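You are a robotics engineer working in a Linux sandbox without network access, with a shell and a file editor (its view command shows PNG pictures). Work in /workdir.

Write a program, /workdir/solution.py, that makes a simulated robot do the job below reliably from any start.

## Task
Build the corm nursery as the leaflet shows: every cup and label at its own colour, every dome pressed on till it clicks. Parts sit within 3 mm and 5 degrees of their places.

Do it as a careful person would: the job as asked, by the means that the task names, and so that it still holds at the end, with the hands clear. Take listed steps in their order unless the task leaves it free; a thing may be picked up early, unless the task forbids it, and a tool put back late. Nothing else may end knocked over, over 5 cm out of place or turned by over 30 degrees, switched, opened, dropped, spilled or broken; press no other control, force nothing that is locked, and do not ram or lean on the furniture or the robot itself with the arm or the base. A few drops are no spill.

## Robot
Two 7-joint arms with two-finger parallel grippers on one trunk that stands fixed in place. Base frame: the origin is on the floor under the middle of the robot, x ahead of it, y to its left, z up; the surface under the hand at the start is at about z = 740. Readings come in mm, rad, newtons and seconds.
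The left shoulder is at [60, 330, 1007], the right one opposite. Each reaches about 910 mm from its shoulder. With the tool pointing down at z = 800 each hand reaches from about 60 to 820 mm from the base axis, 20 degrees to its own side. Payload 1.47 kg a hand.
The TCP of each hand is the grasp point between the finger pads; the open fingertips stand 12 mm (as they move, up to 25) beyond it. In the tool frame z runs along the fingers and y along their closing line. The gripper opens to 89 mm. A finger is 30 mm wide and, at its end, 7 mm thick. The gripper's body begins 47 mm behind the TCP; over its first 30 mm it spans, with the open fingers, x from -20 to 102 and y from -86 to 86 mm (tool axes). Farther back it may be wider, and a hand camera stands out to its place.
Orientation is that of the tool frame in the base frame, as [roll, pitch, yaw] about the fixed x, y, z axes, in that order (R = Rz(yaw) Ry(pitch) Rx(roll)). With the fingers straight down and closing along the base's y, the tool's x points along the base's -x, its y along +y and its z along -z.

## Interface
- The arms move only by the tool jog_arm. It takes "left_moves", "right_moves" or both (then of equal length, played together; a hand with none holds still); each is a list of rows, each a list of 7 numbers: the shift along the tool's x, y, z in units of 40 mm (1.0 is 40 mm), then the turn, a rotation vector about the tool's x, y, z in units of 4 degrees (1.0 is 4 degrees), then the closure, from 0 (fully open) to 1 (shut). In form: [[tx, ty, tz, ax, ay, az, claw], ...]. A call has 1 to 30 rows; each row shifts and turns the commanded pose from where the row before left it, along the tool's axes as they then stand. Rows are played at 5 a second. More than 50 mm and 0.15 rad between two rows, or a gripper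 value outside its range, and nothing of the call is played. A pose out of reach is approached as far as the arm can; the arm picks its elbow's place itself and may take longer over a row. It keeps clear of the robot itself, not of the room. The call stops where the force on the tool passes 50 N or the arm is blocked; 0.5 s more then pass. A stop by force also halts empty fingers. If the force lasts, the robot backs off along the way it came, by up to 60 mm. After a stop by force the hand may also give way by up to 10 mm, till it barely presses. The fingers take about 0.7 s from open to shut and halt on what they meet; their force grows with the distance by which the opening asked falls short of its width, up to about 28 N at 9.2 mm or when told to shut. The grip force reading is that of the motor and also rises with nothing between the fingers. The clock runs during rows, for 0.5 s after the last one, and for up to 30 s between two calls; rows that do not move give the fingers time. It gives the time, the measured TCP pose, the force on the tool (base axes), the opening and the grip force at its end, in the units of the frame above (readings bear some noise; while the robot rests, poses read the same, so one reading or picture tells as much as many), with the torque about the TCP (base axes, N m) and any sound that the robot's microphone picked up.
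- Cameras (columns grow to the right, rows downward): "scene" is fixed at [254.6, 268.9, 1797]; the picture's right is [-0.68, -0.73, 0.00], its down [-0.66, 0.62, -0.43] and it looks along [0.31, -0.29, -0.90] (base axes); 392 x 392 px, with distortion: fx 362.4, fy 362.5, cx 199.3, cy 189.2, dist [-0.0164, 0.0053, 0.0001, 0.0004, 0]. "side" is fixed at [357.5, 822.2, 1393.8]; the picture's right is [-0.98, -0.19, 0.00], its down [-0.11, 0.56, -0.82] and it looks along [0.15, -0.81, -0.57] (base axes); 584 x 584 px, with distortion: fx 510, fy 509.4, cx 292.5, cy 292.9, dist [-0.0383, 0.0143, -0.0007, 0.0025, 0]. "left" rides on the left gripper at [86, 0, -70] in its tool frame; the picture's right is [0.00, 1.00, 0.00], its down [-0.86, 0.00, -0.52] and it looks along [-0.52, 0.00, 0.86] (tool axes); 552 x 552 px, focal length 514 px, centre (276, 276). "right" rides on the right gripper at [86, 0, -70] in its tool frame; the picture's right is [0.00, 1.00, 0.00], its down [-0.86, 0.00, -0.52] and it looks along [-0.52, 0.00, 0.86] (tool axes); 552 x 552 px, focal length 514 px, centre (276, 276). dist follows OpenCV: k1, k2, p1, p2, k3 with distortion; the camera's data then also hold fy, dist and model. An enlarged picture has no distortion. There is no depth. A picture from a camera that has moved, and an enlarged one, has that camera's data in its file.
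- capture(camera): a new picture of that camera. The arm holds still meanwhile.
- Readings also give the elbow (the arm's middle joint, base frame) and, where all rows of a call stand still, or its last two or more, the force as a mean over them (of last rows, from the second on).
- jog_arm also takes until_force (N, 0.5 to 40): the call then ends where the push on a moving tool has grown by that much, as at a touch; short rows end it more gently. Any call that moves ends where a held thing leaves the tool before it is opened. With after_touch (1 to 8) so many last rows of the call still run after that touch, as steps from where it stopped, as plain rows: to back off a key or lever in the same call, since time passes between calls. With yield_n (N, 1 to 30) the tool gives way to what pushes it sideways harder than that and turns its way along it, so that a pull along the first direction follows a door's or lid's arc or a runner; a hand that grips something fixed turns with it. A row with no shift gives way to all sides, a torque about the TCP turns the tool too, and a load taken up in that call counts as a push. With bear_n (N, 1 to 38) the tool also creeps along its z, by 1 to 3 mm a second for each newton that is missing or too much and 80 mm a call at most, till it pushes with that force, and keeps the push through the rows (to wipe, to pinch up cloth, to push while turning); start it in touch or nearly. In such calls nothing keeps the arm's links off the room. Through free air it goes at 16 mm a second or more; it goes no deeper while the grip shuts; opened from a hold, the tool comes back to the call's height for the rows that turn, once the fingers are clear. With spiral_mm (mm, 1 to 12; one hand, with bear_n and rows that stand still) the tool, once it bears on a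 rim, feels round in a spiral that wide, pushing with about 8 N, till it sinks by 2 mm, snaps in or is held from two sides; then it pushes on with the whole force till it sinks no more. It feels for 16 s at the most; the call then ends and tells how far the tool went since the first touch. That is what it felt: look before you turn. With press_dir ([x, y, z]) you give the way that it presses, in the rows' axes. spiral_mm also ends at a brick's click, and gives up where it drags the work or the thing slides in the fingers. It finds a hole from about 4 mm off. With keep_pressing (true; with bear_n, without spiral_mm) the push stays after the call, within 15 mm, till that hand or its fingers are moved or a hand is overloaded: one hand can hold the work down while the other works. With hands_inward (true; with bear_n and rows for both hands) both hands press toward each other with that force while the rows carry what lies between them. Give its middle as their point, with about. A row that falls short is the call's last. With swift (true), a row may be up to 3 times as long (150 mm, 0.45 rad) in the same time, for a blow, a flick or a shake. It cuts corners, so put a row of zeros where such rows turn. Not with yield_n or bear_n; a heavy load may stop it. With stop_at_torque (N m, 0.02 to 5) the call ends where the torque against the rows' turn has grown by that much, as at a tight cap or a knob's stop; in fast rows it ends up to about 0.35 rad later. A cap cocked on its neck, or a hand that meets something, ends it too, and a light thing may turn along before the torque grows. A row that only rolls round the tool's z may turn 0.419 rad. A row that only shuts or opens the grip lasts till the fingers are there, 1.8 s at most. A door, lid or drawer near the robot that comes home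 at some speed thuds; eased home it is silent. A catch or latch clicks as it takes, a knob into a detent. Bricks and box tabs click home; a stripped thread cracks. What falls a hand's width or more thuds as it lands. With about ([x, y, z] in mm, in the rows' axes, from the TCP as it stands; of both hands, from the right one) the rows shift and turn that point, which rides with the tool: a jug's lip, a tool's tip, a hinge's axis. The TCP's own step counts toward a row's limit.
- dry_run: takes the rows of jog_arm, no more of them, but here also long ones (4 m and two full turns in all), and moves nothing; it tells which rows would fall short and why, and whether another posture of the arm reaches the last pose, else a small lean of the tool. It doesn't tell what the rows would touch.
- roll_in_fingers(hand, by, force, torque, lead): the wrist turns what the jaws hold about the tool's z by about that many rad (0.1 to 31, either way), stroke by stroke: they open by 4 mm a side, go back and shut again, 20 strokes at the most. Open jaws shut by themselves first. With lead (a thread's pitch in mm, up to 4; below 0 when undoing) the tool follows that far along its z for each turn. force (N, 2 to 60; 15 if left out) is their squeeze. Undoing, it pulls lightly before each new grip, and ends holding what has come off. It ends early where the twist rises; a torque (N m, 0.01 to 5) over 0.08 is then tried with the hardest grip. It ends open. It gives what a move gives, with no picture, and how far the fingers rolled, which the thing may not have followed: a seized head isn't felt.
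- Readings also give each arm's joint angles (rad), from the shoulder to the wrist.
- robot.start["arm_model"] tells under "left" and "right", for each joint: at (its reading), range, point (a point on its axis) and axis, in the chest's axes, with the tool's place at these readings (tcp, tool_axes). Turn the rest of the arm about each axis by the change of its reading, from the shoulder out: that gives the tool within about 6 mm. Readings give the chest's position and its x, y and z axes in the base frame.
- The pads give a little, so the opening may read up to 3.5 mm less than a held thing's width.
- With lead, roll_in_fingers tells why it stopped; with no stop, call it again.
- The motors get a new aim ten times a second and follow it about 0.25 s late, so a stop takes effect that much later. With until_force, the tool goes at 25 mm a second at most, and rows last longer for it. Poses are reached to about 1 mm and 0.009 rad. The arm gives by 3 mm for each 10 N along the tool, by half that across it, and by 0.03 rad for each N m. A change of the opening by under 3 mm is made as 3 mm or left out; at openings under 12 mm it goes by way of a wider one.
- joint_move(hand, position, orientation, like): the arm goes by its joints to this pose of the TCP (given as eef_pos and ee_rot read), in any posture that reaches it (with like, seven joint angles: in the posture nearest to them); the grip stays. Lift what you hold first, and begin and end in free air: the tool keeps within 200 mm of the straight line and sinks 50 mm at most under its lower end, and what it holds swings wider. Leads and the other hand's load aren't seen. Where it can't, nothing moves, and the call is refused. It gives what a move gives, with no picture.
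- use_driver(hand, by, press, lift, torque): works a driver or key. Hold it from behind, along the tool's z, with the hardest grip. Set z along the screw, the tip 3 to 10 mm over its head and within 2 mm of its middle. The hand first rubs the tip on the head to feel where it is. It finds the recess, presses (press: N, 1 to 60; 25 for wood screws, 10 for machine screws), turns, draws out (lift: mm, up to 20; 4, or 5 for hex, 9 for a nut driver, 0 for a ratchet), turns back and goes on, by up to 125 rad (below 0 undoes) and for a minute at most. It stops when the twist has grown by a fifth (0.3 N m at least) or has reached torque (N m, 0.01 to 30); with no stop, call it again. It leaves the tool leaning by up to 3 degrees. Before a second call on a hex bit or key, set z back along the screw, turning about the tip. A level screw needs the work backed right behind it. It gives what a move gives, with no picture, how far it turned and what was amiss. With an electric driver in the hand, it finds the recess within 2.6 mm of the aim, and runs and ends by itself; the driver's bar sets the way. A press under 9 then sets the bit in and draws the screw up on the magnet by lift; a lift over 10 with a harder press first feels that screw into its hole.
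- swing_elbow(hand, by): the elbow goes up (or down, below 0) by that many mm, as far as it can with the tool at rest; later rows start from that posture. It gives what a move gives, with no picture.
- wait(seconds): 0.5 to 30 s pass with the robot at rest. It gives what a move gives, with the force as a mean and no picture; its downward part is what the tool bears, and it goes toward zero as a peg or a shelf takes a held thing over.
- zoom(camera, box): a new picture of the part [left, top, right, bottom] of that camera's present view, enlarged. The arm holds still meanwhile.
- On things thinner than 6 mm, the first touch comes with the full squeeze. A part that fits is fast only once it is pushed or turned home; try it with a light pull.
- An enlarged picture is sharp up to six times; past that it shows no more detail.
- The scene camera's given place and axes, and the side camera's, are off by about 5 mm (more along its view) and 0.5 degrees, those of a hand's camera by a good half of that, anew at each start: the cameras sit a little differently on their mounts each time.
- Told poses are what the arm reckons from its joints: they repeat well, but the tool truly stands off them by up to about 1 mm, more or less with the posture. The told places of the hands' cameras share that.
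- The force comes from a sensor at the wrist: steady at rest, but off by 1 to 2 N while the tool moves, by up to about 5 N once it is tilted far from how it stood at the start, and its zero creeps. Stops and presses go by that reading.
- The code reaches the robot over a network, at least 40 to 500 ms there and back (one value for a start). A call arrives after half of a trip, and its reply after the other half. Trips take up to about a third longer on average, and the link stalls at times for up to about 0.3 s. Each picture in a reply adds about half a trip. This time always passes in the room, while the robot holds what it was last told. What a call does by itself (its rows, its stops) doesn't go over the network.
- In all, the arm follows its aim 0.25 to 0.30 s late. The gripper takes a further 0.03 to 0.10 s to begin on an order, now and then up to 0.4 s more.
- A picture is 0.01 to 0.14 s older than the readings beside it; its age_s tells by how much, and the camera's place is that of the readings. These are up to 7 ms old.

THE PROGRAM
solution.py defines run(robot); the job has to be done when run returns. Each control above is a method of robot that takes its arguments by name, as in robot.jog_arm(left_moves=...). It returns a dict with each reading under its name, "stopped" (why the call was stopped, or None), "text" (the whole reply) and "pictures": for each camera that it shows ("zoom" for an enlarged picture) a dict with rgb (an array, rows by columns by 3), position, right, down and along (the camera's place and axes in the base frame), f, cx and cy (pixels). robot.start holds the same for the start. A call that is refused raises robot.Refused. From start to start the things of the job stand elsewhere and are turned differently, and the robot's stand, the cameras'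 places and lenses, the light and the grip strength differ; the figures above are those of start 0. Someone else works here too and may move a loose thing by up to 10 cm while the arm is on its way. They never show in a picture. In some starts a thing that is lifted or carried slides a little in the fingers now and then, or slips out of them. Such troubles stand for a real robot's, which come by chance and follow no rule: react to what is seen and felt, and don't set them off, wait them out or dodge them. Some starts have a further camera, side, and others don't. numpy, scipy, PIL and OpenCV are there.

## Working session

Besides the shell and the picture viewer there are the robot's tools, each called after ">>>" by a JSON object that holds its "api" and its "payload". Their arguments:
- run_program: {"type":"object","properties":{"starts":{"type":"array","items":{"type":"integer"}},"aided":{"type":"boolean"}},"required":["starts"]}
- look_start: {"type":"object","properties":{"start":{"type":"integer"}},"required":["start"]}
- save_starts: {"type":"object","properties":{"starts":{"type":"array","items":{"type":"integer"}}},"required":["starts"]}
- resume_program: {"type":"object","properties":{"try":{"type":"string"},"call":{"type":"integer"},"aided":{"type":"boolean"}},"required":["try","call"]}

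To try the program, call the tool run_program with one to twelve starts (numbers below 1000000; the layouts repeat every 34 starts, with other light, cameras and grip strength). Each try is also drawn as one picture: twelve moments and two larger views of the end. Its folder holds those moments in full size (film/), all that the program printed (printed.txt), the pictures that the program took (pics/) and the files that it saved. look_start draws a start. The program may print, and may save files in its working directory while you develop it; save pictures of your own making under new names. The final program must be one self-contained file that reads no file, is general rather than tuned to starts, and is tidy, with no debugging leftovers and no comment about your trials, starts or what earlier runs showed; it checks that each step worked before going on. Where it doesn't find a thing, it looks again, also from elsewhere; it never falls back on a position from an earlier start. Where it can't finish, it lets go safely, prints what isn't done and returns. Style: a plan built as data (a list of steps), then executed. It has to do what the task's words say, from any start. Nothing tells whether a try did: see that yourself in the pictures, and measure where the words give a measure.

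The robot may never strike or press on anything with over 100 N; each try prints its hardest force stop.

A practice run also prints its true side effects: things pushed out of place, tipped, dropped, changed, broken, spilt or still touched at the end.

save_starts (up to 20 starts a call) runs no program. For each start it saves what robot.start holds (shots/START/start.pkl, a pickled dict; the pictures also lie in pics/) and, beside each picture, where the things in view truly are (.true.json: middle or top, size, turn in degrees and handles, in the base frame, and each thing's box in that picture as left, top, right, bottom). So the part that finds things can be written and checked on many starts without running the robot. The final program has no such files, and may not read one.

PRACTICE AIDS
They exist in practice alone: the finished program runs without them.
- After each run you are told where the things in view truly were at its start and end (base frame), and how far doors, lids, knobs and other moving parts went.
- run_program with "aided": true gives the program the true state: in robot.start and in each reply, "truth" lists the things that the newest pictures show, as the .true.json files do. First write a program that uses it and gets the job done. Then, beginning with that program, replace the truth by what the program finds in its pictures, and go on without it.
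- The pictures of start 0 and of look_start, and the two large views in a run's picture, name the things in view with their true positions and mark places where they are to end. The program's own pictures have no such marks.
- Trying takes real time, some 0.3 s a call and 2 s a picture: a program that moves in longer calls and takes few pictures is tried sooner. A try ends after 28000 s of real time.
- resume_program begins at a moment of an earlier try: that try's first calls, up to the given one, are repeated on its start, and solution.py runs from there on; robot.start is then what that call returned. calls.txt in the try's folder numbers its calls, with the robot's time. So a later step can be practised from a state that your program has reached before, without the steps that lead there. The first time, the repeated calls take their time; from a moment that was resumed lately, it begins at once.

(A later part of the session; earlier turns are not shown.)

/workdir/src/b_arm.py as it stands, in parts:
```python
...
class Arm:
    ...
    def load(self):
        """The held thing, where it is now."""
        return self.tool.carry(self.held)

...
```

```bash
cd /workdir; sed -n 1,420p src/g_job.py
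```

```text
# ---------------------------------------------------------------- the plan

DECK_FOOT = BASE_FLOOR + LEG_SHOULDER
CUP_FOOT = DECK_FOOT + DECK_PLATE - CUP_FLANGE

# For each kind of part: how far over its seat it first meets the nursery, and the pushes (N) tried to bring it home.
SEATING = {"leg": (14, (10, 12, 15)), "deck": (9, (8, 12, 15)), "cup": (27, (5, 8)),
           "dome": (8, (10, 21, 30)), "label": (22, (6, 10, 12))}


@dataclass(frozen=True)
class Step:
    """One entry of the plan; a part's seat is given in the frame of the nursery's base."""
    name: str
    action: str
    kind: str = None
    seat: tuple = None
    colour: str = None


def build_plan():
    rings = [(f"{colour} cup {n}", colour, x, y) for colour, row in RINGS.items() for n, (x, y) in enumerate(row, 1)]
    return [
        Step("measure the cameras and find the parts", "prepare"),
        *[Step(f"leg {n} on its peg", "fit", "leg", (x, y, BASE_FLOOR)) for n, (x, y) in enumerate(PEGS, 1)],
        Step("deck on the legs", "fit", "deck", (0, 0, DECK_FOOT)),
        *[Step(f"{cup} in its ring", "fit", "cup", (x, y, CUP_FOOT), colour) for cup, colour, x, y in rings],
        *[Step(f"dome on {cup}", "fit", "dome", (x, y, CUP_FOOT + CUP_STEP)) for cup, _, x, y in rings],
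        *[Step(f"{colour} label in its socket", "fit", "label", (x, y, DECK_FOOT + DECK_PLATE), colour)
          for colour, (x, y) in SOCKETS.items()],
        Step("look over the finished nursery", "sign_off"),
    ]


# ---------------------------------------------------------------- the table, and getting about over it

SURVEY_SPOTS = ((470, 330, 21), (720, 330, 30), (710, 50, 30), (470, 50, 21))
SURVEY_HEIGHT = 1250.0
CLOSE_UPS = ((-50, 40), (0, 20), (50, 40), (0, 55))


class Table:
    """Knows what stands where, and moves the arms between the things."""

    def __init__(self, robot, plan):
        self.plan, self.done = plan, []
        self.arms = [Arm(robot, side) for side in ("left", "right")]
        self.views, self.backdrops, self.tints = [], None, {}
        self.base, self.stand, self.loose = None, None, []
        self.clutter = Relief(np.full(MAP_SHAPE, TABLE))

    def seat(self, step):
        return self.base.carry(Thing(vec(*step.seat), kind=step.kind, colour=step.colour))

    def fitted(self, but=None):
        return [self.seat(step) for step in self.done if step.kind and step is not but]

    def things(self, but=None):
        return [thing for thing in (self.base, self.stand, *self.loose, *self.fitted()) if thing not in (None, but)]

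    def neighbours(self, part):
        return [thing for thing in self.things(but=part) if apart(thing, part) < 130 or thing.kind == "deck"]

    def wanted(self):
        return Counter((step.kind, step.colour) for step in self.plan if step.kind and step not in self.done)

    def use(self, arm):
        """Takes the other arm out of the way, and unwinds this one if need be."""
        for other in self.arms:
            unwind = other.wound_up and not other.held
            if (other is not arm or unwind) and np.linalg.norm(other.tool.place - other.rest.place) > 20:
                self.travel(other, other.rest)
            if unwind:
                other.take_posture(other.rest)

    def rise_needed(self, arm, poses, margin):
        """How far the poses must rise for the hand and its load to pass over everything."""
        points = np.vstack([hand_points(arm.opening, FULL_OPENING * (1 - arm.claw)), *([arm.held.skin] if arm.held else [])])
        points = np.vstack([pose.point(points) for pose in poses])
        return max(Relief.of_things(self.things()).overlap(points, margin), self.clutter.overlap(points, 0) - margin)

    def travel(self, arm, goal):
        """Goes up, across and down to the goal."""
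        start = arm.aim
        level = min(start.place[2], goal.place[2])
        ends = [pose.moved(UP * (level - pose.place[2])) for pose in (start, goal)]
        level += max(self.rise_needed(arm, [ends[0], *arm.path(*ends, step=12.0)], 22) + 18, 0)
        arm.move(*[pose.moved(UP * max(level - pose.place[2], 0)) for pose in (start, goal)], goal)

    def hover(self, arm, pose, least):
        """Travels to where the hand stands clear above the pose, and takes a picture there."""
        self.travel(arm, arm.within_reach(pose.moved(UP * max(least, self.rise_needed(arm, [pose], 22) + 14))))
        view = arm.look()
        sort_colours(view, self.tints[arm])
        return view

    def back_off(self, arm):
        lift = max(self.rise_needed(arm, [arm.tool], 10) + 14, 35)
        arm.move(arm.aim.moved(UP * (arm.tool.place[2] + lift - arm.aim.place[2])))

    def close_ups(self, point, distance, arm=None):
        """Pictures of the point from several sides."""
        arm = arm or self.arms[int(point[1] < 0)]
        self.use(arm)
        arm.claw, views = 0.0, []
        for side, tilt in CLOSE_UPS:
            poses = (aimed_at(point, distance, arm.bearing(point) + side * 0.97 ** n, tilt + 2 * n) for n in range(15))
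            views += [self.hover(arm, pose, 0) for pose in [pose for pose in poses if arm.reaches(pose)][:1]]
        return views

    def scan(self):
        """Takes pictures of the whole table from above."""
        self.views = []
        for arm in self.arms:
            self.use(arm)
            arm.claw, views = 0.0, []
            for x, y, tilt in SURVEY_SPOTS:
                self.travel(arm, aimed_at(vec(x, arm.sign * y, SURVEY_HEIGHT), 0, 0, tilt))
                views.append(arm.look())
            self.tints[arm] = wood_tint(views)
            for view in views:
                sort_colours(view, self.tints[arm])
            self.views += views

    def measure_mounts(self):
        wood, _, purple, grey = mosaic(self.views, TABLE + DECK_PLATE)
        deck, count = find_deck(wood, purple, grey), len(SURVEY_SPOTS)
        for arm, views in ((self.arms[1], self.views[count:]), (self.arms[0], self.views[:count])):
            arm.mount_error = measure_mount(self.close_ups(deck.place, 290, arm), deck)
            for view in views:
                view.set_mount(arm.mount_error)

    def find_nursery(self):
        """Finds the base, by the deck once that is on."""
        if self.wanted()["deck", None]:
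            wood, green, _, _ = mosaic(self.views, TABLE + BASE_FLOOR)
            base = confirm(self.views, find_green_plate("base", wood, green), 5, 3)
            turned = self.base and abs(wrap(base.yaw - self.base.yaw)) > 90
            return replace(base, axes=turn(UP, 180 * bool(turned)) @ base.axes)
        wood, _, purple, grey = mosaic(self.views, TABLE + DECK_FOOT + DECK_PLATE)
        on_deck = [self.base.relate(part) for part in self.fitted() if part.kind in ("cup", "label")]
        decks = [confirm(self.views, replace(guess.moved(UP * DECK_FOOT), kind="deck"), 8, 3,
                         others=[guess.carry(part) for part in on_deck])
                 for guess in (self.base, find_deck(wood, purple, grey))]
        return replace(max(decks, key=lambda deck: deck.match).moved(-UP * DECK_FOOT), kind="base")

    def take_stock(self):
        """Finds the nursery and all that stands upright on the table in the pictures of the last scan."""
        views, wanted, base = self.views, self.wanted(), self.find_nursery()
        wood, green, purple, grey = mosaic(views, TABLE + BASE_FLOOR)
        stand = confirm(views, find_green_plate("stand", wood, green), 4, 4)
        if min(base.match, stand.match) < 0.25:
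            raise Trouble("the nursery's base or the labels' stand wasn't found")
        self.base, self.stand, self.loose = base, stand, []
        if wanted["deck", None]:
            self.loose += [deck for deck in [confirm(views, find_deck(wood, purple, grey), 6, 3)] if deck.match > 0.7]
        self.loose += find_round_parts(views, wanted, self.things())
        self.loose += find_labels(views, self.stand, [colour for colour in SOCKETS if wanted["label", colour]])
        self.backdrops = self.backdrops or [find_backdrop(view, self.things()) for view in views]
        self.clutter = Relief.of_clutter(find_clutter(views, self.things()))

    def hints(self, views, backdrops, kind, colour):
        """Where the patch of a part that isn't accounted for may be, likeliest first."""
        things = self.things()
        if kind == "deck":
            layers = [(height, *mosaic(views, TABLE + height)) for height in (4, 16, 28, 40)]
            decks = [find_deck(wood, purple, grey).moved(UP * height) for height, wood, _, purple, grey in layers]
            return sorted(decks, key=lambda deck: -deck.match)[:1]
        ignored = [np.maximum(mask, view.cover(look_alikes(things, kind, colour))) for view, mask in zip(views, backdrops)]
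        ceiling = Relief.of_things(things).widened(30) + 60
        return [Thing(place, kind=kind, colour=colour) for place in find_patches(views, ignored, kind, colour, ceiling)]

    def search(self, kind, colour):
        """Looks closely, from several sides, wherever a missing part may lie."""
        for hint in self.hints(self.views, self.backdrops, kind, colour)[:4]:
            views = self.close_ups(hint.place, 320 if kind == "deck" else 230)
            nearer = [near for near in self.hints(views, [0] * len(views), kind, colour) if apart(near, hint) < 30]
            part = find_pose(views, (nearer or [hint])[0], self.neighbours(hint))
            if part.match > 0.45 and not any(old.kind == kind and np.linalg.norm(old.place - part.place) < 12
                                             for old in self.things()):
                self.loose.append(part)
                self.clutter = Relief.of_clutter(find_clutter(self.views, self.things()))
                return
        raise Trouble(f"a {kind} wasn't found")

    def holds(self, views, step):
        """Whether the pictures show the step's part in its seat."""
        seat = self.seat(step)
        others = [thing for thing in (self.base, *self.fitted(but=step)) if apart(thing, seat) < 160]
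        fit = settle(views, sweep(views, seat, (2, 2, 0, 0, 0, 0), others), (2, 2, 2, 3, 3, 0), others)
        return fit.match > 0.4 and np.linalg.norm(fit.place - seat.place) < 3.0 and fit.lean < 4.0

    def measure_nursery(self, views, others=()):
        """Finds the nursery again, close to where it was."""
        fitted = self.fitted()
        deck = next((part for part in fitted if part.kind == "deck"), None)
        guess = deck or replace(self.base, kind="frame" if len(fitted) == len(PEGS) else "base")
        hiding = [*others, *[part for part in fitted if part is not deck and guess.kind != "frame"]]
        fit = locate(views, guess, 6, 2 if deck or len(views) > 1 else 0, hiding)
        if fit.match < 0.45:
            raise Trouble("the nursery isn't where it was")
        self.base = fit.carry(guess.relate(self.base))

    def inspect(self):
        """Takes the steps whose parts have left their seats off the list of those done."""
        has_deck = not self.wanted()["deck", None]
        steps = [step for step in self.done if step.kind and (step.kind == "leg") != has_deck]
        if not steps:
            return []
        views = self.close_ups(self.base.place + UP * DECK_FOOT, 330)
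        self.measure_nursery(views)
        doubtful = [step for step in steps if not self.holds(views, step)]
        undone = [step for step in doubtful if not self.holds(self.close_ups(self.seat(step).place + UP * 30, 220), step)]
        self.done = [step for step in self.done if step not in undone]
        return undone

    def find_all(self):
        """Accounts for every part, in the pictures of the last scan or in closer ones."""
        self.take_stock()
        self.inspect()
        for kind, colour in (self.wanted() - Counter(part.sort for part in self.loose)).elements():
            self.search(kind, colour)


# ---------------------------------------------------------------- handling the parts

TRIES = 6


@dataclass
class Way:
    """Which arm takes which part, and the tool's pose in the frame of the part and of its seat."""
    cost: float
    arm: Arm
    part: Thing
    hold: Hold
    pick: Pose
    put: Pose = None


class Builder(Table):
    """Does the steps of the plan."""

    def ways(self, part, hold, tilts):
        relief = Relief.of_things(self.things(but=part))
        for arm in self.arms:
            for tilt in tilts:
                cost, pick = best_grip(arm, part, hold, tilt, APPROACH_GAP, relief, self.clutter)
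                if pick:
                    yield tilt, Way(cost - arm.sign * part.place[1] / 1000 + 3 * arm.mishaps, arm, part, hold, pick)

    def choose_way(self, step):
        """The best way of a part to its seat or, failing that, to a better place on the table."""
        parts = [part for part in self.loose if part.sort == (step.kind, step.colour)]
        parts = [part for part in parts if part.lean > 1.0][:1] or parts
        seat, hold, relief = self.seat(step), FITTING_HOLDS[step.kind], Relief.of_things(self.things())
        puts = {(arm, tilt): best_grip(arm, seat, hold, tilt, hold.release, relief, self.clutter)
                for arm in self.arms for tilt in FITTING_TILTS}
        direct = [replace(way, cost=way.cost + puts[way.arm, tilt][0] + tilt / 12, put=puts[way.arm, tilt][1])
                  for part in parts for tilt, way in self.ways(part, hold, FITTING_TILTS)]
        best = min(direct, key=lambda way: way.cost, default=None)
        if best and best.cost < 25:
            return best
        detours = [replace(way, cost=way.cost + 15 + (tilt / 60) ** 2 + max(tilt - TILT_RANGE[1], 0) / 8) for part in parts
                   for tilt, way in self.ways(part, RIGHTING_HOLDS.get(step.kind, hold) if part.lean > 20 else hold,
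                                              RIGHTING_TILTS if part.lean > 1.0 else FITTING_TILTS)
                   if part.lean > 1.0 or best is None or best.cost == np.inf]
        best = min(direct + detours, key=lambda way: way.cost, default=None)
        if best is None or best.cost == np.inf:
            raise Trouble(f"no hand gets to a {step.kind}")
        return best

    def look_closely(self, view, part):
        others = self.neighbours(part)
        if part.kind == "label" and part.lean < 1.0:
            stand = locate([view], self.stand, 6, 4, [part, *[other for other in others if other.kind == "label"]])
            fit = settle([view], stand.carry(self.stand.relate(part)), (1.5, 1.5, 0, 0, 0, 2), others)
        else:
            fit = locate([view], part, 8, 3 * (part.kind == "deck"), others)
        if fit.match < (0.7 if part.kind == "deck" else 0.4) or (part.lean < 1.0 and likeness(view, fit) < 0.3):
            raise Trouble(f"the {part.kind} isn't where it was")
        return fit

    def pick(self, way):
        arm, hold, kind = way.arm, way.hold, way.part.kind
        self.use(arm)
        arm.claw = 0.0
        part = self.look_closely(self.hover(arm, way.part.carry(way.pick), 45), way.part)
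        pose = part.carry(way.pick)
        arm.claw = 1 - (hold.width + APPROACH_GAP) / FULL_OPENING
        height = arm.aim.place[2] - pose.place[2]
        arm.move(pose.moved(UP * height))
        grazing = Relief.of_things(self.things(but=way.part)).overlap(pose.point(hand_points(hold.width)), 0) > -2.0
        touched = arm.lower(height - 8 * grazing, 5.0, 5.0) or grazing and arm.lower(14, 1.5, 3.0)
        if touched and arm.tool.place[2] - pose.place[2] > 3.0:
            raise Trouble(f"the hand met something on its way to the {kind}")
        arm.set_opening(0)
        if not arm.grips(hold.width):
            raise Trouble(f"the fingers didn't close on the {kind}")
        self.loose.remove(way.part)
        held = arm.tool.relate(part)
        arm.held = held.moved((0, -held.point((hold.centre, 0, hold.low))[1], 0))
        arm.hold, arm.origin = hold, part

    def measure_load(self, view, arm):
        """Finds how the part sits in the fingers; it may have slid."""
        if not arm.grips(arm.hold.width):
            raise Trouble(f"the {arm.held.kind} slipped out of the fingers")
        load, frame, pivot = arm.load, arm.tool.axes, arm.tool.point((0, 0, tip_depth(arm.hold.width) - 7))
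        play = (2, 0.5, 2, 0.7, 1.5, 1.0 * (load.kind == "deck"))
        guesses = load, sweep([view], load, (9, 0, 9, 0, 12, 0), frame=frame, pivot=pivot)
        kept, slid = (settle([view], guess, play, frame=frame, pivot=pivot) for guess in guesses)
        arm.held = arm.tool.relate(slid if slid.match > kept.match + 0.12 else kept)

    def measure_seat(self, view, step, load):
        """The step's seat as it shows in a picture taken over it."""
        if step.kind != "deck":
            self.measure_nursery([view], [load])
        seat = self.seat(step)
        if step.kind == "leg":
            peg = locate([view], replace(seat, kind="peg"), 3, 0, [load])
            return seat.moved((peg.place - seat.place) * (peg.match > 0.4))
        if step.kind == "dome":
            cup = Thing(seat.place - UP * CUP_STEP, kind="cup")
            deck = next(part for part in self.fitted() if part.kind == "deck")
            return seat.moved(settle([view], cup, (1, 1, 0, 0, 0, 0), [load, deck]).place - cup.place)
        return seat

    def insert(self, arm, seat):
        """Brings the held part down into the seat; tells whether it got as deep as it should."""
        spin = arm.load.yaw - seat.yaw
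        spin = spin if arm.hold.sides is ALL_ROUND else 180 * round(spin / 180)
        goal = replace(seat, axes=turn(UP, spin) @ seat.axes).carry(arm.held.inverse())
        (entry, pushes), height = SEATING[seat.kind], arm.aim.place[2] - goal.place[2]
        arm.move(goal.moved(UP * height))
        if arm.lower(height - entry - 6, 5.0, 5.0):
            return False
        arm.move(goal.moved(UP * (entry + 6) + (goal.place - arm.tool.place) * (0.6, 0.6, 0)))
        arm.sounds = ""
        if not arm.lower(entry + 13, 2.0, 4.0):
            return False
        for push in pushes:
            if not arm.grips(arm.hold.width):
                return False
            arm.press(push, 10)
            deep = arm.tool.place[2] - goal.place[2] < 2.0 + 1.5 * (seat.kind == "dome")
            if arm.heard_snap if seat.kind == "dome" and deep else deep or seat.kind == "dome":
                break
        return deep

    def let_go(self, arm):
        """Opens the fingers and lifts the hand off the part, which is given back as it then stands."""
        part, arm.held = arm.load, None
        arm.set_opening(arm.hold.width + arm.hold.release)
        return part

    def put(self, arm, pose, measure_seat):
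        """Carries the held part to the pose and brings it home in the seat that measure_seat finds there."""
        kind = arm.held.kind
        for _ in range(3):
            view = self.hover(arm, pose.moved(turn(UP, pose.yaw) @ vec(-22 * (kind != "deck"), 0, 0)), SEATING[kind][0] + 12)
            self.measure_load(view, arm)
            if self.insert(arm, measure_seat(view)):
                return self.let_go(arm)
            self.back_off(arm)
        raise Trouble(f"the {kind} doesn't go home")

    def free_places(self, arm, near):
        """Poses of the tool that stand its load on a bare part of the table, best first."""
        along, relief, found = arm.held.axes[:, 2], Relief.of_things(self.things()), []
        tilt = np.clip(wrap(np.degrees(np.arctan2(along[0], -along[2])) - 60) + 60, *TILT_RANGE)
        points = hand_points(arm.hold.width, arm.hold.width + arm.hold.release)
        straight = near.yaw - Pose(np.zeros(3), tool_axes(0, tilt)).carry(arm.held).yaw
        spots = [vec(x, y, TABLE) for x in range(320, 781, 20) for y in range(-440, 441, 20)]
        spots = sorted([vec(*near.place[:2], TABLE), *spots], key=lambda spot: np.linalg.norm(spot - near.place))
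        for yaw in straight + np.arange(0, 360, 30):
            pose = Pose(np.zeros(3), tool_axes(yaw, tilt))
            load, margin, left = pose.carry(arm.held), 8 if arm.held.kind == "deck" else 24, 40
            offset = -vec(*load.place[:2], load.lowest)
            cloud = load.skin + offset + UP
            for spot in spots:
                if left and max(ground.overlap(cloud + spot, margin) for ground in (relief, self.clutter)) < 0:
                    cost = pose_cost(arm, pose.moved(spot + offset), points, relief, self.clutter)
                    turning = abs(arm.twist(pose.moved(spot)) - arm.twist(arm.aim))
                    found.append((cost + np.linalg.norm(spot - near.place) / 80 + turning / 120, pose.moved(spot + offset)))
                    left -= 1
        return [pose for cost, pose in sorted(found, key=lambda pair: pair[0]) if cost < np.inf]

    def return_label(self, arm):
        """Puts the held label into a free slot of the stand."""
        along, relief = arm.held.axes[:, 2], Relief.of_things(self.things())
        tilt, labels = np.degrees(np.arctan2(along[0], -along[2])), [part for part in self.loose if part.kind == "label"]
        slots = [replace(arm.held, place=vec(*slot), axes=np.eye(3)) for slot in STAND_SLOTS]
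        options = [(*best_grip(arm, self.stand.carry(slot), arm.hold, tilt, arm.hold.release, relief, self.clutter), slot)
                   for slot in slots if all(apart(self.stand.carry(slot), label) > 10 for label in labels)]
        _, grip, slot = min(options, key=lambda option: option[0])
        if grip is None:
            raise Trouble("the hand can't bring the label to its stand")

        def measure_slot(view):
            self.stand = locate([view], self.stand, 5, 3, [arm.load, *labels])
            return self.stand.carry(slot)
        self.put(arm, self.stand.carry(slot).carry(grip), measure_slot)
        return self.stand.carry(slot)

    def set_down(self, arm, near):
        """Stands the held part on the table, or a label in the stand."""
        if arm.held.kind == "label":
            part = self.return_label(arm)
        else:
            places = self.free_places(arm, near)
            while places:
                pose = places[0]
                self.measure_load(self.hover(arm, pose, 25), arm)
                if arm.lower(arm.load.lowest - TABLE + 8, 3.0, 3.0) and arm.load.lowest < TABLE + 8:
                    break
                self.back_off(arm)
                places = [other for other in places if apart(other, pose) > 70]
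```

```bash
cd /workdir; sed -n '421,$p' src/g_job.py
```

```text
            else:
                raise Trouble(f"there is no room to set the {arm.held.kind} down")
            part = self.let_go(arm)
            part = replace(part, place=vec(*part.place[:2], TABLE), axes=turn(UP, part.yaw)) if part.lean < 25 else part
        self.loose.append(part)
        self.back_off(arm)
        if part.lean > 1.0:
            raise Trouble(f"the {part.kind} is only partly turned up")

    def empty_hands(self):
        """Sets down whatever is still held and lifts the hands clear."""
        for arm in self.arms:
            if arm.held and arm.grips(arm.hold.width):
                self.back_off(arm)
                self.set_down(arm, arm.origin)
            elif arm.claw > 0:
                arm.held = None
                arm.set_opening(max(arm.opening, 0) + 8)
                self.back_off(arm)
            arm.claw = 0.0

    # ---- the actions of the plan

    def prepare(self, step):
        for arm in self.arms:
            if arm.mount_error.any() or self.views:
                self.travel(arm, arm.rest)
            arm.take_posture(arm.rest)
        self.scan()
        self.measure_mounts()
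        self.find_all()

    def fit(self, step):
        way = self.choose_way(step)
        for _ in range(2):
            if way.put is None:
                self.pick(way)
                self.set_down(way.arm, way.part if way.part.lean > 1.0 else self.seat(step))
                way = self.choose_way(step)
        if way.put is None:
            raise Trouble(f"no hand gets both to the {step.kind} and to its seat")
        arm = way.arm
        if step.kind == "deck":
            self.measure_nursery(self.close_ups(self.base.place + UP * DECK_FOOT, 300, arm))
        self.pick(way)
        part = self.put(arm, self.seat(step).carry(way.put), lambda view: self.measure_seat(view, step, arm.load))
        if step.kind == "deck" and abs(wrap(part.yaw - self.base.yaw)) > 90:
            self.base = replace(self.base, axes=turn(UP, 180) @ self.base.axes)
        if step.kind == "dome" and not arm.heard_snap:
            self.back_off(arm)
            raise Trouble("the dome didn't click")
        self.done.append(step)
        self.back_off(arm)
        arm.claw = 0.0
        view = self.hover(arm, replace(arm.tool, place=vec(*arm.tool.place[:2], self.seat(step).carry(way.put).place[2])), 45)
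        if not self.holds([view], step):
            raise Trouble(f"the {step.kind} doesn't show in its seat")

    def sign_off(self, step):
        undone = self.inspect()
        if undone:
            raise Trouble("not in place: " + ", ".join(step.name for step in undone))
        self.use(None)

    def execute(self, refusal):
        """Works through the plan; after any trouble it takes stock anew and goes on from the first open step."""
        troubles, lost = Counter(), False
        while step := next((step for step in self.plan if step not in self.done), None):
            try:
                if lost:
                    self.empty_hands()
                    if step.action != "prepare":
                        self.scan()
                        self.find_all()
                    lost = False
                    continue
                getattr(self, step.action)(step)
                if step not in self.done:
                    self.done.append(step)
            except (Trouble, refusal) as trouble:
                print(f"{step.name}: {trouble}")
                troubles[step], lost = troubles[step] + 1, True
                if troubles[step] >= TRIES:
                    return

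    def stand_down(self, refusal):
        """Leaves the hands empty and clear, as far as that can be done."""
        for action in (self.empty_hands, lambda: self.use(None)):
            try:
                action()
            except (Trouble, refusal) as trouble:
                print(f"while clearing the hands: {trouble}")


def run(robot):
    plan = build_plan()
    builder = Builder(robot, plan)
    builder.execute(robot.Refused)
    builder.stand_down(robot.Refused)
    open_steps = [step.name for step in plan if step not in builder.done]
    print("Not done: " + "; ".join(open_steps) if open_steps else "The nursery is built.")
```

```bash
cd /workdir; grep -n -m1 -B22 -A14 "fell short" runs/017_start44/dbg.txt | cut -c1-420; echo ======; grep -n -m1 -B16 -A10 "fell short" runs/017_start45/dbg.txt | cut -c1-420
```

```text
110-  look 35 right (475.0 -38.4 1006.5 yaw 35.0 lean 20.3) q[-0.4 -0.2 0.9 2.2 0.3 0.8 -0.2]
111-  look 36 right (463.2 -113.6 993.9 yaw 85.2 lean 40.1) q[-0.1 -0.2 0.3 2.3 0.9 1.0 -1.8]
112-    fit v34+ base (469.4 -42.6 740.0 yaw -0.2 lean 0.0) d [-0.7 -0.1  0. ] r [ 0.   0.  -0.1] m 0.67
113-    fit v34+ leg (349.0 -96.0 746.2 yaw -0.2 lean 0.3) d [0.1 0.2 0.2] r [-0.2 -0.2  0. ] m 0.71
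114-    fit v34+ leg (349.4 12.6 746.0 yaw -0.2 lean 0.6) d [ 0.1  0.7 -0. ] r [ 0.6 -0.1  0. ] m 0.66
115-    fit v34+ leg (590.8 -96.8 746.3 yaw -0.2 lean 0.5) d [-0.5  0.2  0.3] r [-0.5  0.2  0. ] m 0.65
116-search ['leg']
117-   hints [[512.0, -154.0, 743.0], [788.0, 72.0, 743.0], [760.0, 64.0, 743.0], [732.0, 68.0, 743.0], [820.0, 62.0, 743.0]]
118-  look 37 right (461.6 -127.4 861.5 yaw -28.7 lean 40.0) q[-0.9 -1.1 1.7 2.5 0.9 0.6 0.6]
119-  look 38 right (500.8 -158.7 873.8 yaw 21.2 lean 20.0) q[-1.1 -0.3 1.5 2.5 0.8 0.5 -0.6]
120-  look 39 right (493.5 -206.8 861.2 yaw 71.0 lean 40.0) q[-0.9 0.0 0.9 2.5 1.1 0.7 -2.1]
121-    t347 16r  (415.0 -194.1 834.1 yaw 23.4 lean 67.8) off [ 2.3 -1.4 14.8] F [0.3, -0.2, 0.8] op 88.7 ['right hand out of reach, approached as far as the arm can: row 11 (row 11: joint 5 at its end (1 is at the shoulder); short by 4.0 mm and 0.035 rad)'][-0.3 -0.2 0.6 3.0 3.1 0.9 -3.0]
122-    t349 3r  (412.7 -192.9 819.4 yaw 23.5 lean 67.9) off [ 0.  -0.2  0.1] F [0.6, -0.4, 0.8] op 88.7 
123-  look 40 right (412.7 -192.9 819.4 yaw 23.5 lean 67.9) q[-0.3 -0.1 0.6 3.0 3.1 1.0 -3.1]
124-   hints [[520.0, -142.0, 743.0], [710.0, -24.0, 743.0], [754.0, -136.0, 743.0]]
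125-   pose from [ 520. -142.  743.] 4s
126-    fit v37+ leg (507.5 -160.7 747.6 yaw 55.9 lean 89.5) d [-12.5 -18.7   4.6] r [-43.4  81.7  43.8] m 0.79
127-choose_way ['leg 4 on its peg']
128-  right cost 23.8 (507.5 -160.7 747.6 yaw 55.9 lean 89.5) pick (529.2 -141.1 778.0 yaw 72.0 lean 41.0) DETOUR
129-pick 
130-    t359 22r  (483.3 -545.8 1110.9 yaw -13.3 lean 8.0) off [  3.3  54.2 -39.1] F [0.6, -0.5, 0.7] op 88.7 ['right hand out of reach, approached as far as the arm can: row 15 (row 15: joint 6, 7 at its end (1 is at the shoulder); short by 3.0 mm and 0.0 rad)'][2.2 -0.6 -2.1 0.9 2.6 -1.7 -3.1]
131-    t360 5r  (482.7 -547.5 1112.0 yaw -13.4 lean 8.0) off [  2.7  52.5 -38. ] F [0.0, 0.1, 1.2] op 88.7 ['right hand out of reach, approached as far as the arm can: row 1 (row 1: joint 6, 7 at its end (1 is at the shoulder); short by 20.0 mm and 0.0 rad)'][2.2 -0.6 -2.1 0.9 2.6 -1.7 -3.1]
132:!! pick: the right arm fell short
133-empty_hands 
134-scan 
135-    t362 8r  (482.0 -549.3 1111.7 yaw -13.9 lean 8.0) off [  2.   50.7 -38.3] F [-0.2, -0.1, 0.5] op 88.7 ['right hand out of reach, approached as far as the arm can: row 1 (row 1: joint 6, 7 at its end (1 is at the shoulder); short by 21.0 mm and 0.052 rad)'][2.2 -0.6 -2.1 0.9 2.6 -1.7 -3.1]
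136-    t363 4r  (481.5 -550.5 1112.8 yaw -13.9 lean 8.0) off [  1.5  49.5 -37.2] F [-0.2, -0.2, 0.8] op 88.7 ['right hand out of reach, approached as far as the arm can: row 1 (row 1: joint 6, 7 at its end (1 is at the shoulder); short by 30.0 mm and 0.0 rad)'][2.2 -0.6 -2.1 0.9 2.6 -1.7 -3.1]
137-!! scan: the right arm fell short
138-empty_hands 
139-scan 
140-    t364 7r  (481.5 -550.5 1112.7 yaw -13.9 lean 8.0) off [  1.5  49.5 -37.3] F [-0.2, -0.2, 0.8] op 88.7 ['right hand out of reach, approached as far as the arm can: row 1 (row 1: joint 6, 7 at its end (1 is at the shoulder); short by 30.0 mm and 0.087 rad)'][2.2 -0.6 -2.1 0.9 2.6 -1.7 -3.1]
141-    t366 4r  (479.8 -552.0 1113.6 yaw -13.8 lean 8.9) off [ -0.2  48.  -36.4] F [-0.1, 0.1, 1.0] op 88.7 ['right hand out of reach, approached as far as the arm can: row 1 (row 1: joint 6, 7 at its end (1 is at the shoulder); short by 29.0 mm and 0.0 rad)'][2.2 -0.6 -2.1 0.9 2.6 -1.6 -3.1]
142-!! scan: the right arm fell short
143-empty_hands 
144-scan 
145-    t367 8r  (480.5 -552.9 1113.5 yaw -13.8 lean 8.7) off [  0.5  47.1 -36.5] F [0.0, 0.4, 0.8] op 88.7 ['right hand out of reach, approached as far as the arm can: row 1 (row 1: joint 6, 7 at its end (1 is at the shoulder); short by 20.0 mm and 0.052 rad)'][2.2 -0.6 -2.1 0.9 2.6 -1.6 -3.1]
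146-    t368 4r  (479.4 -554.4 1114.6 yaw -14.3 lean 8.7) off [ -0.6  45.6 -35.4] F [0.0, 0.4, 0.5] op 88.7 ['right hand out of reach, approached as far as the arm can: row 1 (row 1: joint 6, 7 at its end (1 is at the shoulder); short by 28.0 mm and 0.0 rad)'][2.2 -0.6 -2.1 0.9 2.6 -1.7 -3.1]
======
107-    t266 3r  (307.2 -110.7 828.1 yaw -42.3 lean 19.7) off [ 0.3 -0.2 -0.3] F [0.0, -0.5, 0.2] op 29.6 
108-  look 27 right (307.1 -110.7 832.5 yaw -42.3 lean 19.7) q[0.7 -0.2 0.2 2.7 -0.5 0.7 2.0]
109-    fit v27 leg (311.0 -114.7 745.9 yaw 177.9 lean 0.4) d [-0.  -0.  -0.1] r [-0.4 -0.1  0. ] m 0.76
110-choose_way ['deck on the legs']
111-  left cost 1.3 (723.0 -0.8 740.0 yaw -90.0 lean 0.0) pick (720.8 14.2 774.8 yaw -0.0 lean 8.0) direct
112-  look 28 left (439.9 2.0 964.6 yaw -96.5 lean 39.9) q[0.3 -0.0 0.2 2.2 0.9 0.9 -1.8]
113-  look 29 left (434.0 -65.2 976.2 yaw -46.8 lean 20.2) q[0.3 0.0 0.5 2.1 -0.0 0.7 0.0]
114-  look 30 left (365.9 -68.5 964.7 yaw 3.6 lean 39.9) q[0.3 -0.0 0.8 2.2 -0.9 0.8 1.7]
115-    t297 18r  (313.3 57.0 877.2 yaw -44.8 lean 79.6) off [-0.3 -4.8  2.6] F [-0.6, -0.6, -0.5] op 88.7 ['left hand out of reach, approached as far as the arm can: row 13 (row 13: joint 4, 5, 7 at its end (1 is at the shoulder); short by 6.0 mm and 0.035 rad)'][1.0 -0.3 -0.2 3.1 -3.1 1.1 3.1]
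116-    t299 3r  (313.8 60.7 875.7 yaw -44.9 lean 79.7) off [ 0.2 -1.1  1.1] F [-0.5, -0.9, -0.2] op 88.7 
117-  look 31 left (313.8 60.7 875.7 yaw -44.9 lean 79.7) q[1.0 -0.3 -0.2 3.1 -3.1 1.1 3.1]
118-    fit v28+ frame (432.9 -64.2 740.0 yaw 178.3 lean 0.0) d [-0.   0.1  0. ] r [ 0.  0. -0.] m 0.65
119-pick 
120-    t302 15r  (331.3 117.0 933.9 yaw -39.2 lean 71.4) off [ -73.9 -240.6 -107. ] F [-0.4, -0.9, -0.1] op 88.7 ["left hand out of reach, approached as far as the arm can: row 7 (row 7: the arm would meet the robot's body; short by 29.0 mm and 0.087 rad)"][0.8 -0.8 -0.3 3.1 -3.0 0.4 2.8]
121-    t306 14r  (457.0 336.2 1042.3 yaw -3.3 lean 35.0) off [ -23.  -263.8 -107.7] F [-0.3, -0.5, -0.1] op 88.7 
122-    t309 11r  (543.1 561.2 1109.0 yaw -3.5 lean 35.2) off [ 63.1 -38.8 -41. ] F [-0.4, -0.2, -0.7] op 88.7 ['left hand out of reach, approached as far as the arm can: row 8 (row 8: joint 6 at its end (1 is at the shoulder); short by 5.0 mm and 0.0 rad)'][-0.6 0.8 -0.3 0.6 -2.3 -1.7 2.3]
123:!! pick: the left arm fell short
124-empty_hands 
125-scan 
126-    t310 13r  (531.0 566.6 1116.2 yaw 0.5 lean 28.7) off [ 51.  -33.4 -33.8] F [-0.6, -0.7, -0.2] op 88.7 ['left hand out of reach, approached as far as the arm can: row 2 (row 2: joint 6 at its end (1 is at the shoulder); short by 6.0 mm and 0.052 rad)'][-0.7 0.8 0.1 0.5 -2.7 -1.7 2.5]
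127-    t312 5r  (508.3 594.0 1117.0 yaw 0.4 lean 28.8) off [ 28.3  -6.  -33. ] F [-0.6, -0.6, 0.0] op 88.7 ['left hand out of reach, approached as far as the arm can: row 2 (row 2: joint 5, 6 at its end (1 is at the shoulder); short by 12.0 mm and 0.0 rad)'][-0.8 0.8 0.3 0.5 -2.9 -1.7 2.5]
128-!! scan: the left arm fell short
129-empty_hands 
130-scan 
131-    t314 12r  (505.5 592.9 1118.5 yaw 1.9 lean 26.9) off [ 25.5  -7.1 -31.5] F [-0.4, -0.3, 0.1] op 88.7 ['left hand out of reach, approached as far as the arm can: row 1 (row 1: joint 5, 6 at its end (1 is at the shoulder); short by 4.0 mm and 0.052 rad)'][-0.8 0.8 0.3 0.5 -2.9 -1.7 2.6]
132-    t315 4r  (480.5 609.1 1129.2 yaw 1.8 lean 27.0) off [  0.5   9.1 -20.8] F [-0.4, -0.4, -0.1] op 88.7 ['left hand out of reach, approached as far as the arm can: row 2 (row 2: joint 5, 6 at its end (1 is at the shoulder); short by 11.0 mm and 0.0 rad)'][-0.9 0.7 0.3 0.6 -2.9 -1.7 2.5]
133-!! scan: the left arm fell short
```

```bash
cd /workdir; python3 -c "
import pickle,numpy as np,glob
np.set_printoptions(precision=3,suppress=True,linewidth=200)
s=pickle.load(open(sorted(glob.glob('shots/*/start.pkl'))[0],'rb'))
for side in ('left','right'):
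    m=s['arm_model'][side]
    print(side, m.keys())
    for k,v in m.items(): print(k); print(np.array(v))
print(s['chest position'], s['chest axes'])
"; ls shots | head -50 | tr '\n' ' '; cat src/c_shapes.py
```

```text
left dict_keys(['at', 'range', 'point', 'axis', 'slides', 'tcp', 'tool_axes'])
at
[ 1.061 -0.192 -0.528  1.937 -0.098  1.37  -2.582]
range
[[-3.054  3.054]
 [-2.025  2.059]
 [-3.054  3.054]
 [-0.052  3.159]
 [-3.054  3.054]
 [-1.658  3.107]
 [-3.054  3.054]]
point
[[ 60.  330.    0. ]
 [ 60.  330.    0. ]
 [ 32.7 378.8 287.6]
 [ 77.5 352.9 296.3]
 [378.9 172.8 304. ]
 [378.9 172.8 304. ]
 [443.4 132.4 207.1]]
axis
[[ 0.     0.    -1.   ]
 [ 0.873  0.488  0.   ]
 [ 0.093 -0.167 -0.982]
 [ 0.512  0.853 -0.096]
 [-0.83   0.521  0.198]
 [ 0.531  0.847 -0.   ]
 [-0.001  0.001  1.   ]]
slides
[False False False False False False False]
tcp
[443.5 132.2  57.3]
tool_axes
[[-1.     0.    -0.001]
 [ 0.     1.    -0.001]
 [ 0.001 -0.001 -1.   ]]
right dict_keys(['at', 'range', 'point', 'axis', 'slides', 'tcp', 'tool_axes'])
at
[ 1.392 -0.275 -1.117  2.099 -0.267  1.179 -2.747]
range
[[-3.054  3.054]
 [-2.025  2.059]
 [-3.054  3.054]
 [-0.052  3.159]
 [-3.054  3.054]
 [-1.658  3.107]
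 [-3.054  3.054]]
point
[[  60.  -330.     0. ]
 [  60.  -330.     0. ]
 [  45.9 -408.3  282. ]
 [  96.3 -394.8  288.2]
 [ 422.6 -280.9  226.3]
 [ 422.6 -280.9  226.3]
 [ 492.7 -251.7  129.3]]
axis
[[ 0.     0.     1.   ]
 [-0.984  0.177  0.   ]
 [-0.048 -0.267  0.962]
 [-0.278  0.929  0.244]
 [ 0.853  0.356 -0.383]
 [-0.385  0.923 -0.   ]
 [-0.001 -0.    -1.   ]]
slides
[False False False False False False False]
tcp
[ 492.6 -251.7  -20.5]
tool_axes
[[-1.    -0.     0.001]
 [-0.     1.    -0.   ]
 [-0.001 -0.    -1.   ]]
[-0.0, 0.1, 1007.1] [[1.0, 0.0004, 0.0], [-0.0004, 1.0, 0.0], [0.0, 0.0, 1.0]]
0 1 10 11 12 13 14 15 16 17 18 19 2 20 21 22 23 24 25 26 27 28 29 3 30 31 32 33 4 5 6 7 8 9 
# ---------------------------------------------------------------- the parts' shapes
# A shape is a list of solids and marks. Its origin is the middle of the part's foot.


def circle(centre, radius, gap):
    count = max(12, int(2 * np.pi * radius / gap))
    a = np.arange(count) * 2 * np.pi / count
    return (centre + radius * np.c_[np.cos(a), np.sin(a), 0 * a]), np.c_[-np.sin(a), np.cos(a), 0 * a]


def line(start, end, gap):
    count = max(3, int(np.linalg.norm(end - start) / gap))
    share = (np.arange(count)[:, None] + 1.0) / (count + 1)
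    return start + share * (end - start), np.tile(unit(end - start), (count, 1))


def box_points(low, high, gap):
    steps = [np.linspace(a, b, int(np.ceil((b - a) / gap)) + 1) for a, b in zip(low, high)]
    points = np.stack(np.meshgrid(*steps), -1).reshape(-1, 3)
    return points[((points == low) | (points == high)).any(1)]


class Lathe:
    """A solid of revolution from (radius, height) corners; rims names those that show as circles."""

    def __init__(self, corners, rims, at=(0, 0, 0), opaque=True):
        self.corners, self.rims, self.at, self.opaque = np.array(corners, float), rims, vec(*at), opaque

    def skin(self):
        return np.vstack([circle(self.at + UP * height, radius, 6.0)[0] for radius, height in self.corners])

    def edges(self, eye, gap):
        found = [circle(self.at + UP * self.corners[i, 1], self.corners[i, 0], gap) for i in self.rims]
        eye = eye - self.at
        slopes = np.diff(self.corners, axis=0)
        for i in set(range(1, len(slopes))) - set(self.rims):
            points, tangents = circle(UP * self.corners[i, 1], self.corners[i, 0], gap)
            outward, height = (np.cross(tangents, UP) * (eye - points)).sum(1), eye[2] - self.corners[i, 1]
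            below, above = (dz * outward - dr * height > 0 for dr, dz in slopes[i - 1:i + 1])
            found.append((self.at + points[below != above], tangents[below != above]))
        for (r0, z0), (r1, z1) in zip(self.corners, self.corners[1:]):
            if z1 - z0 < 2.0:
                continue
            cosine = (r0 + (r1 - r0) / (z1 - z0) * (eye[2] - z0)) / max(np.hypot(*eye[:2]), 1e-6)
            for sign in (-1, 1) if abs(cosine) < 0.9 else ():
                a = np.arctan2(eye[1], eye[0]) + sign * np.arccos(cosine)
                out = vec(np.cos(a), np.sin(a), 0)
                found.append(line(self.at + r0 * out + z0 * UP, self.at + r1 * out + z1 * UP, gap))
        return found

    def hides(self, points, eye):
        hidden = np.zeros(len(points), bool)
        if not self.opaque:
            return hidden
        start, way = points - self.at, unit(eye - points)
        radii, heights = self.corners.T
        middle = UP * heights.mean() - start
        nearest = (middle * way).sum(1)
        size = np.hypot(radii.max(), np.abs(heights - heights.mean()).max())
        near = np.flatnonzero(np.linalg.norm(middle - nearest[:, None] * way, axis=1) < size)
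        steps = np.maximum(nearest[near, None] - size, 0.6) + np.linspace(0, 2 * size, 50)
        probe = start[near, None] + steps[..., None] * way[near, None]
        radius = np.interp(probe[..., 2], heights + 1e-6 * np.arange(len(heights)), radii, left=0, right=0)
        hidden[near] = (np.hypot(probe[..., 0], probe[..., 1]) < radius - 0.15).any(1)
        return hidden


class Block:
    """A box between two corners."""

    def __init__(self, low, high, shows=True):
        self.low, self.high, self.shows = np.minimum(vec(*low), high), np.maximum(vec(*low), high), shows

    def skin(self):
        return box_points(self.low, self.high, 14.0)

    def edges(self, eye, gap):
        found = []
        for axis in range(3) if self.shows else ():
            for first, second in ((0, 0), (0, 1), (1, 0), (1, 1)):
                start = np.where(np.roll([0, first, second], axis), self.high, self.low)
                end = start.copy()
                end[axis] = self.high[axis]
                found.append(line(start, end, gap))
        return found

    def hides(self, points, eye):
        way = eye - points + 1e-9
        a, b = (self.low + 0.05 - points) / way, (self.high - 0.05 - points) / way
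        enter, leave = np.minimum(a, b).max(1), np.maximum(a, b).min(1)
        return (enter < leave) & (leave > 0) & (enter < 1)


class Marks:
    """Circles (x, y, z, radius) and rectangles (x, y, z, half length, half width, corner) on level faces."""

    def __init__(self, circles=(), rectangles=()):
        self.circles, self.rectangles = circles, rectangles

    def skin(self):
        return np.zeros((0, 3))

    def edges(self, eye, gap):
        found = [circle(vec(x, y, z), radius, gap) for x, y, z, radius in self.circles]
        for x, y, z, a, b, corner in self.rectangles:
            for s in (-1, 1):
                found.append(line(vec(x - a + corner, y + s * b, z), vec(x + a - corner, y + s * b, z), gap))
                found.append(line(vec(x + s * a, y - b + corner, z), vec(x + s * a, y + b - corner, z), gap))
        return found

    def hides(self, points, eye):
        return np.zeros(len(points), bool)


PEGS = [(x, y) for x in (-121.0, 121.0) for y in (-54.0, 54.0)]
RINGS = {"white": [(x, -36.0) for x in (-50.0, 20.0, 90.0)], "purple": [(x, 36.0) for x in (-50.0, 20.0, 90.0)]}
SOCKETS = {"white": (-103.0, -27.5), "purple": (-103.0, 27.5)}
STAND_SLOTS = [(0.0, y, 8.0) for y in (-30.0, 30.0)]
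HANDLE = -15.0
BASE_FLOOR, LEG_SHOULDER, DECK_PLATE, CUP_FLANGE, CUP_STEP = 6.0, 31.0, 4.0, 28.0, 41.0

SHAPES = {
    "base": [Marks(rectangles=[(0, 0, 15.5, 142.2, 75.2, 13), (0, 0, 15.5, 139, 72, 11), (0, 0, 1, 141.6, 74.6, 13)]),
             Block((-141.5, -74.5, 0), (141.5, 74.5, 5.9), shows=False),
             *[Lathe([(4, 6), (4, 18.3), (2.3, 20)], (0, 1, 2), (x, y, 0)) for x, y in PEGS]],
    "leg": [Lathe([(8, 0), (8, 31), (3.8, 31), (3.8, 37.5), (1.9, 40)], (0, 1, 2, 3, 4))],
    "deck": [Marks([(x, y, 4, r) for row in RINGS.values() for x, y in row for r in (22.2, 28.5)]
                   + [(x, y, 4, 4.4) for x, y in PEGS],
                   [(0, 0, 4, 132, 66, 0)] + [(x, y, 24, a, b, 0) for x, y in SOCKETS.values()
                                              for a, b in ((9.5, 5), (7.8, 3.3))]),
             Block((-132, -66, 0), (132, 66, 4), shows=False),
             Block((HANDLE - 10, -5, 4), (HANDLE + 10, 5, 28), shows=False),
             *[Block((x - 9.5, y - 5, 4), (x + 9.5, y + 5, 24), shows=False) for x, y in SOCKETS.values()]],
    "cup": [Lathe([(17, 0), (20.3, 27), (25, 27), (25, 41), (22, 41), (22, 47.5), (20.7, 49), (19.5, 49)],
                  (0, 2, 3, 5, 7))],
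    "dome": [Lathe([(7.9, 43), (7.9, 53.5), (7, 55)], (0, 2)),
             Lathe([(25, 0), (25, 27), (24.2, 32.7), (21.8, 37.6), (18.2, 40.9), (14, 42)], (0,), opaque=False)],
    "label": [Block((-6, -1.5, 0), (6, 1.5, 50)), Block((-22, -1.5, 50), (22, 1.5, 78))],
    "stand": [Marks(rectangles=[(0, 0, 7.5, 18, 50, 3)]),
              *[Block((-9.5, y - 5, 8), (9.5, y + 5, 28), shows=False) for _, y, _ in STAND_SLOTS]],
}
SHAPES["peg"] = [Lathe([(4, 0), (4, 12.3), (2.3, 14)], (0, 1, 2))]
SHAPES["frame"] = SHAPES["base"][:2] + [Lathe(SHAPES["leg"][0].corners, (0, 1, 2, 3, 4), (x, y, BASE_FLOOR))
                                        for x, y in PEGS]

# Room that each part takes: (x, y, half length, half width, rounding, height).
ROOM = {
    "base": [(0, 0, 142, 75, 0, 6), *[(0, y, 140, 0, 2, 16) for y in (-73, 73)],
             *[(x, 0, 0, 73, 2, 16) for x in (-140, 140)], *[(x, y, 0, 0, 4, 20) for x, y in PEGS]],
    "leg": [(0, 0, 0, 0, 8, 40)],
    "deck": [(0, 0, 132, 66, 0, 4), (HANDLE, 0, 10, 5, 0, 28), *[(x, y, 9.5, 5, 0, 24) for x, y in SOCKETS.values()]],
    "cup": [(0, 0, 0, 0, 25, 49), (0, 0, 0, 0, 18, 72)],
    "dome": [(0, 0, 0, 0, 25, 42), (0, 0, 0, 0, 8, 56)],
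    "label": [(0, 0, 22, 2, 0, 78)],
    "stand": [(0, 0, 18, 50, 0, 8), *[(0, y, 9.5, 5, 0, 30) for y in (-30, 30)]],
}


@dataclass(eq=False)
class Thing(Pose):
    kind: str = None
    colour: str = None
    match: float = 0.0

    @property
    def shape(self):
        return SHAPES[self.kind]

    @property
    def sort(self):
        return self.kind, self.colour

    @property
    def skin(self):
        """Points all over the thing."""
        return self.point(np.vstack([solid.skin() for solid in self.shape]))

    @property
    def lowest(self):
        return self.skin[:, 2].min()


@dataclass(eq=False)
class Fingers(Thing):
    opening: float = FULL_OPENING

    @property
    def shape(self):
        inner, tip = self.opening / 2 - 1.0, tip_depth(self.opening)
        return [Block((-17, s * inner, tip - 55), (17, s * (inner + 20), tip + 3), shows=False) for s in (-1, 1)]
```

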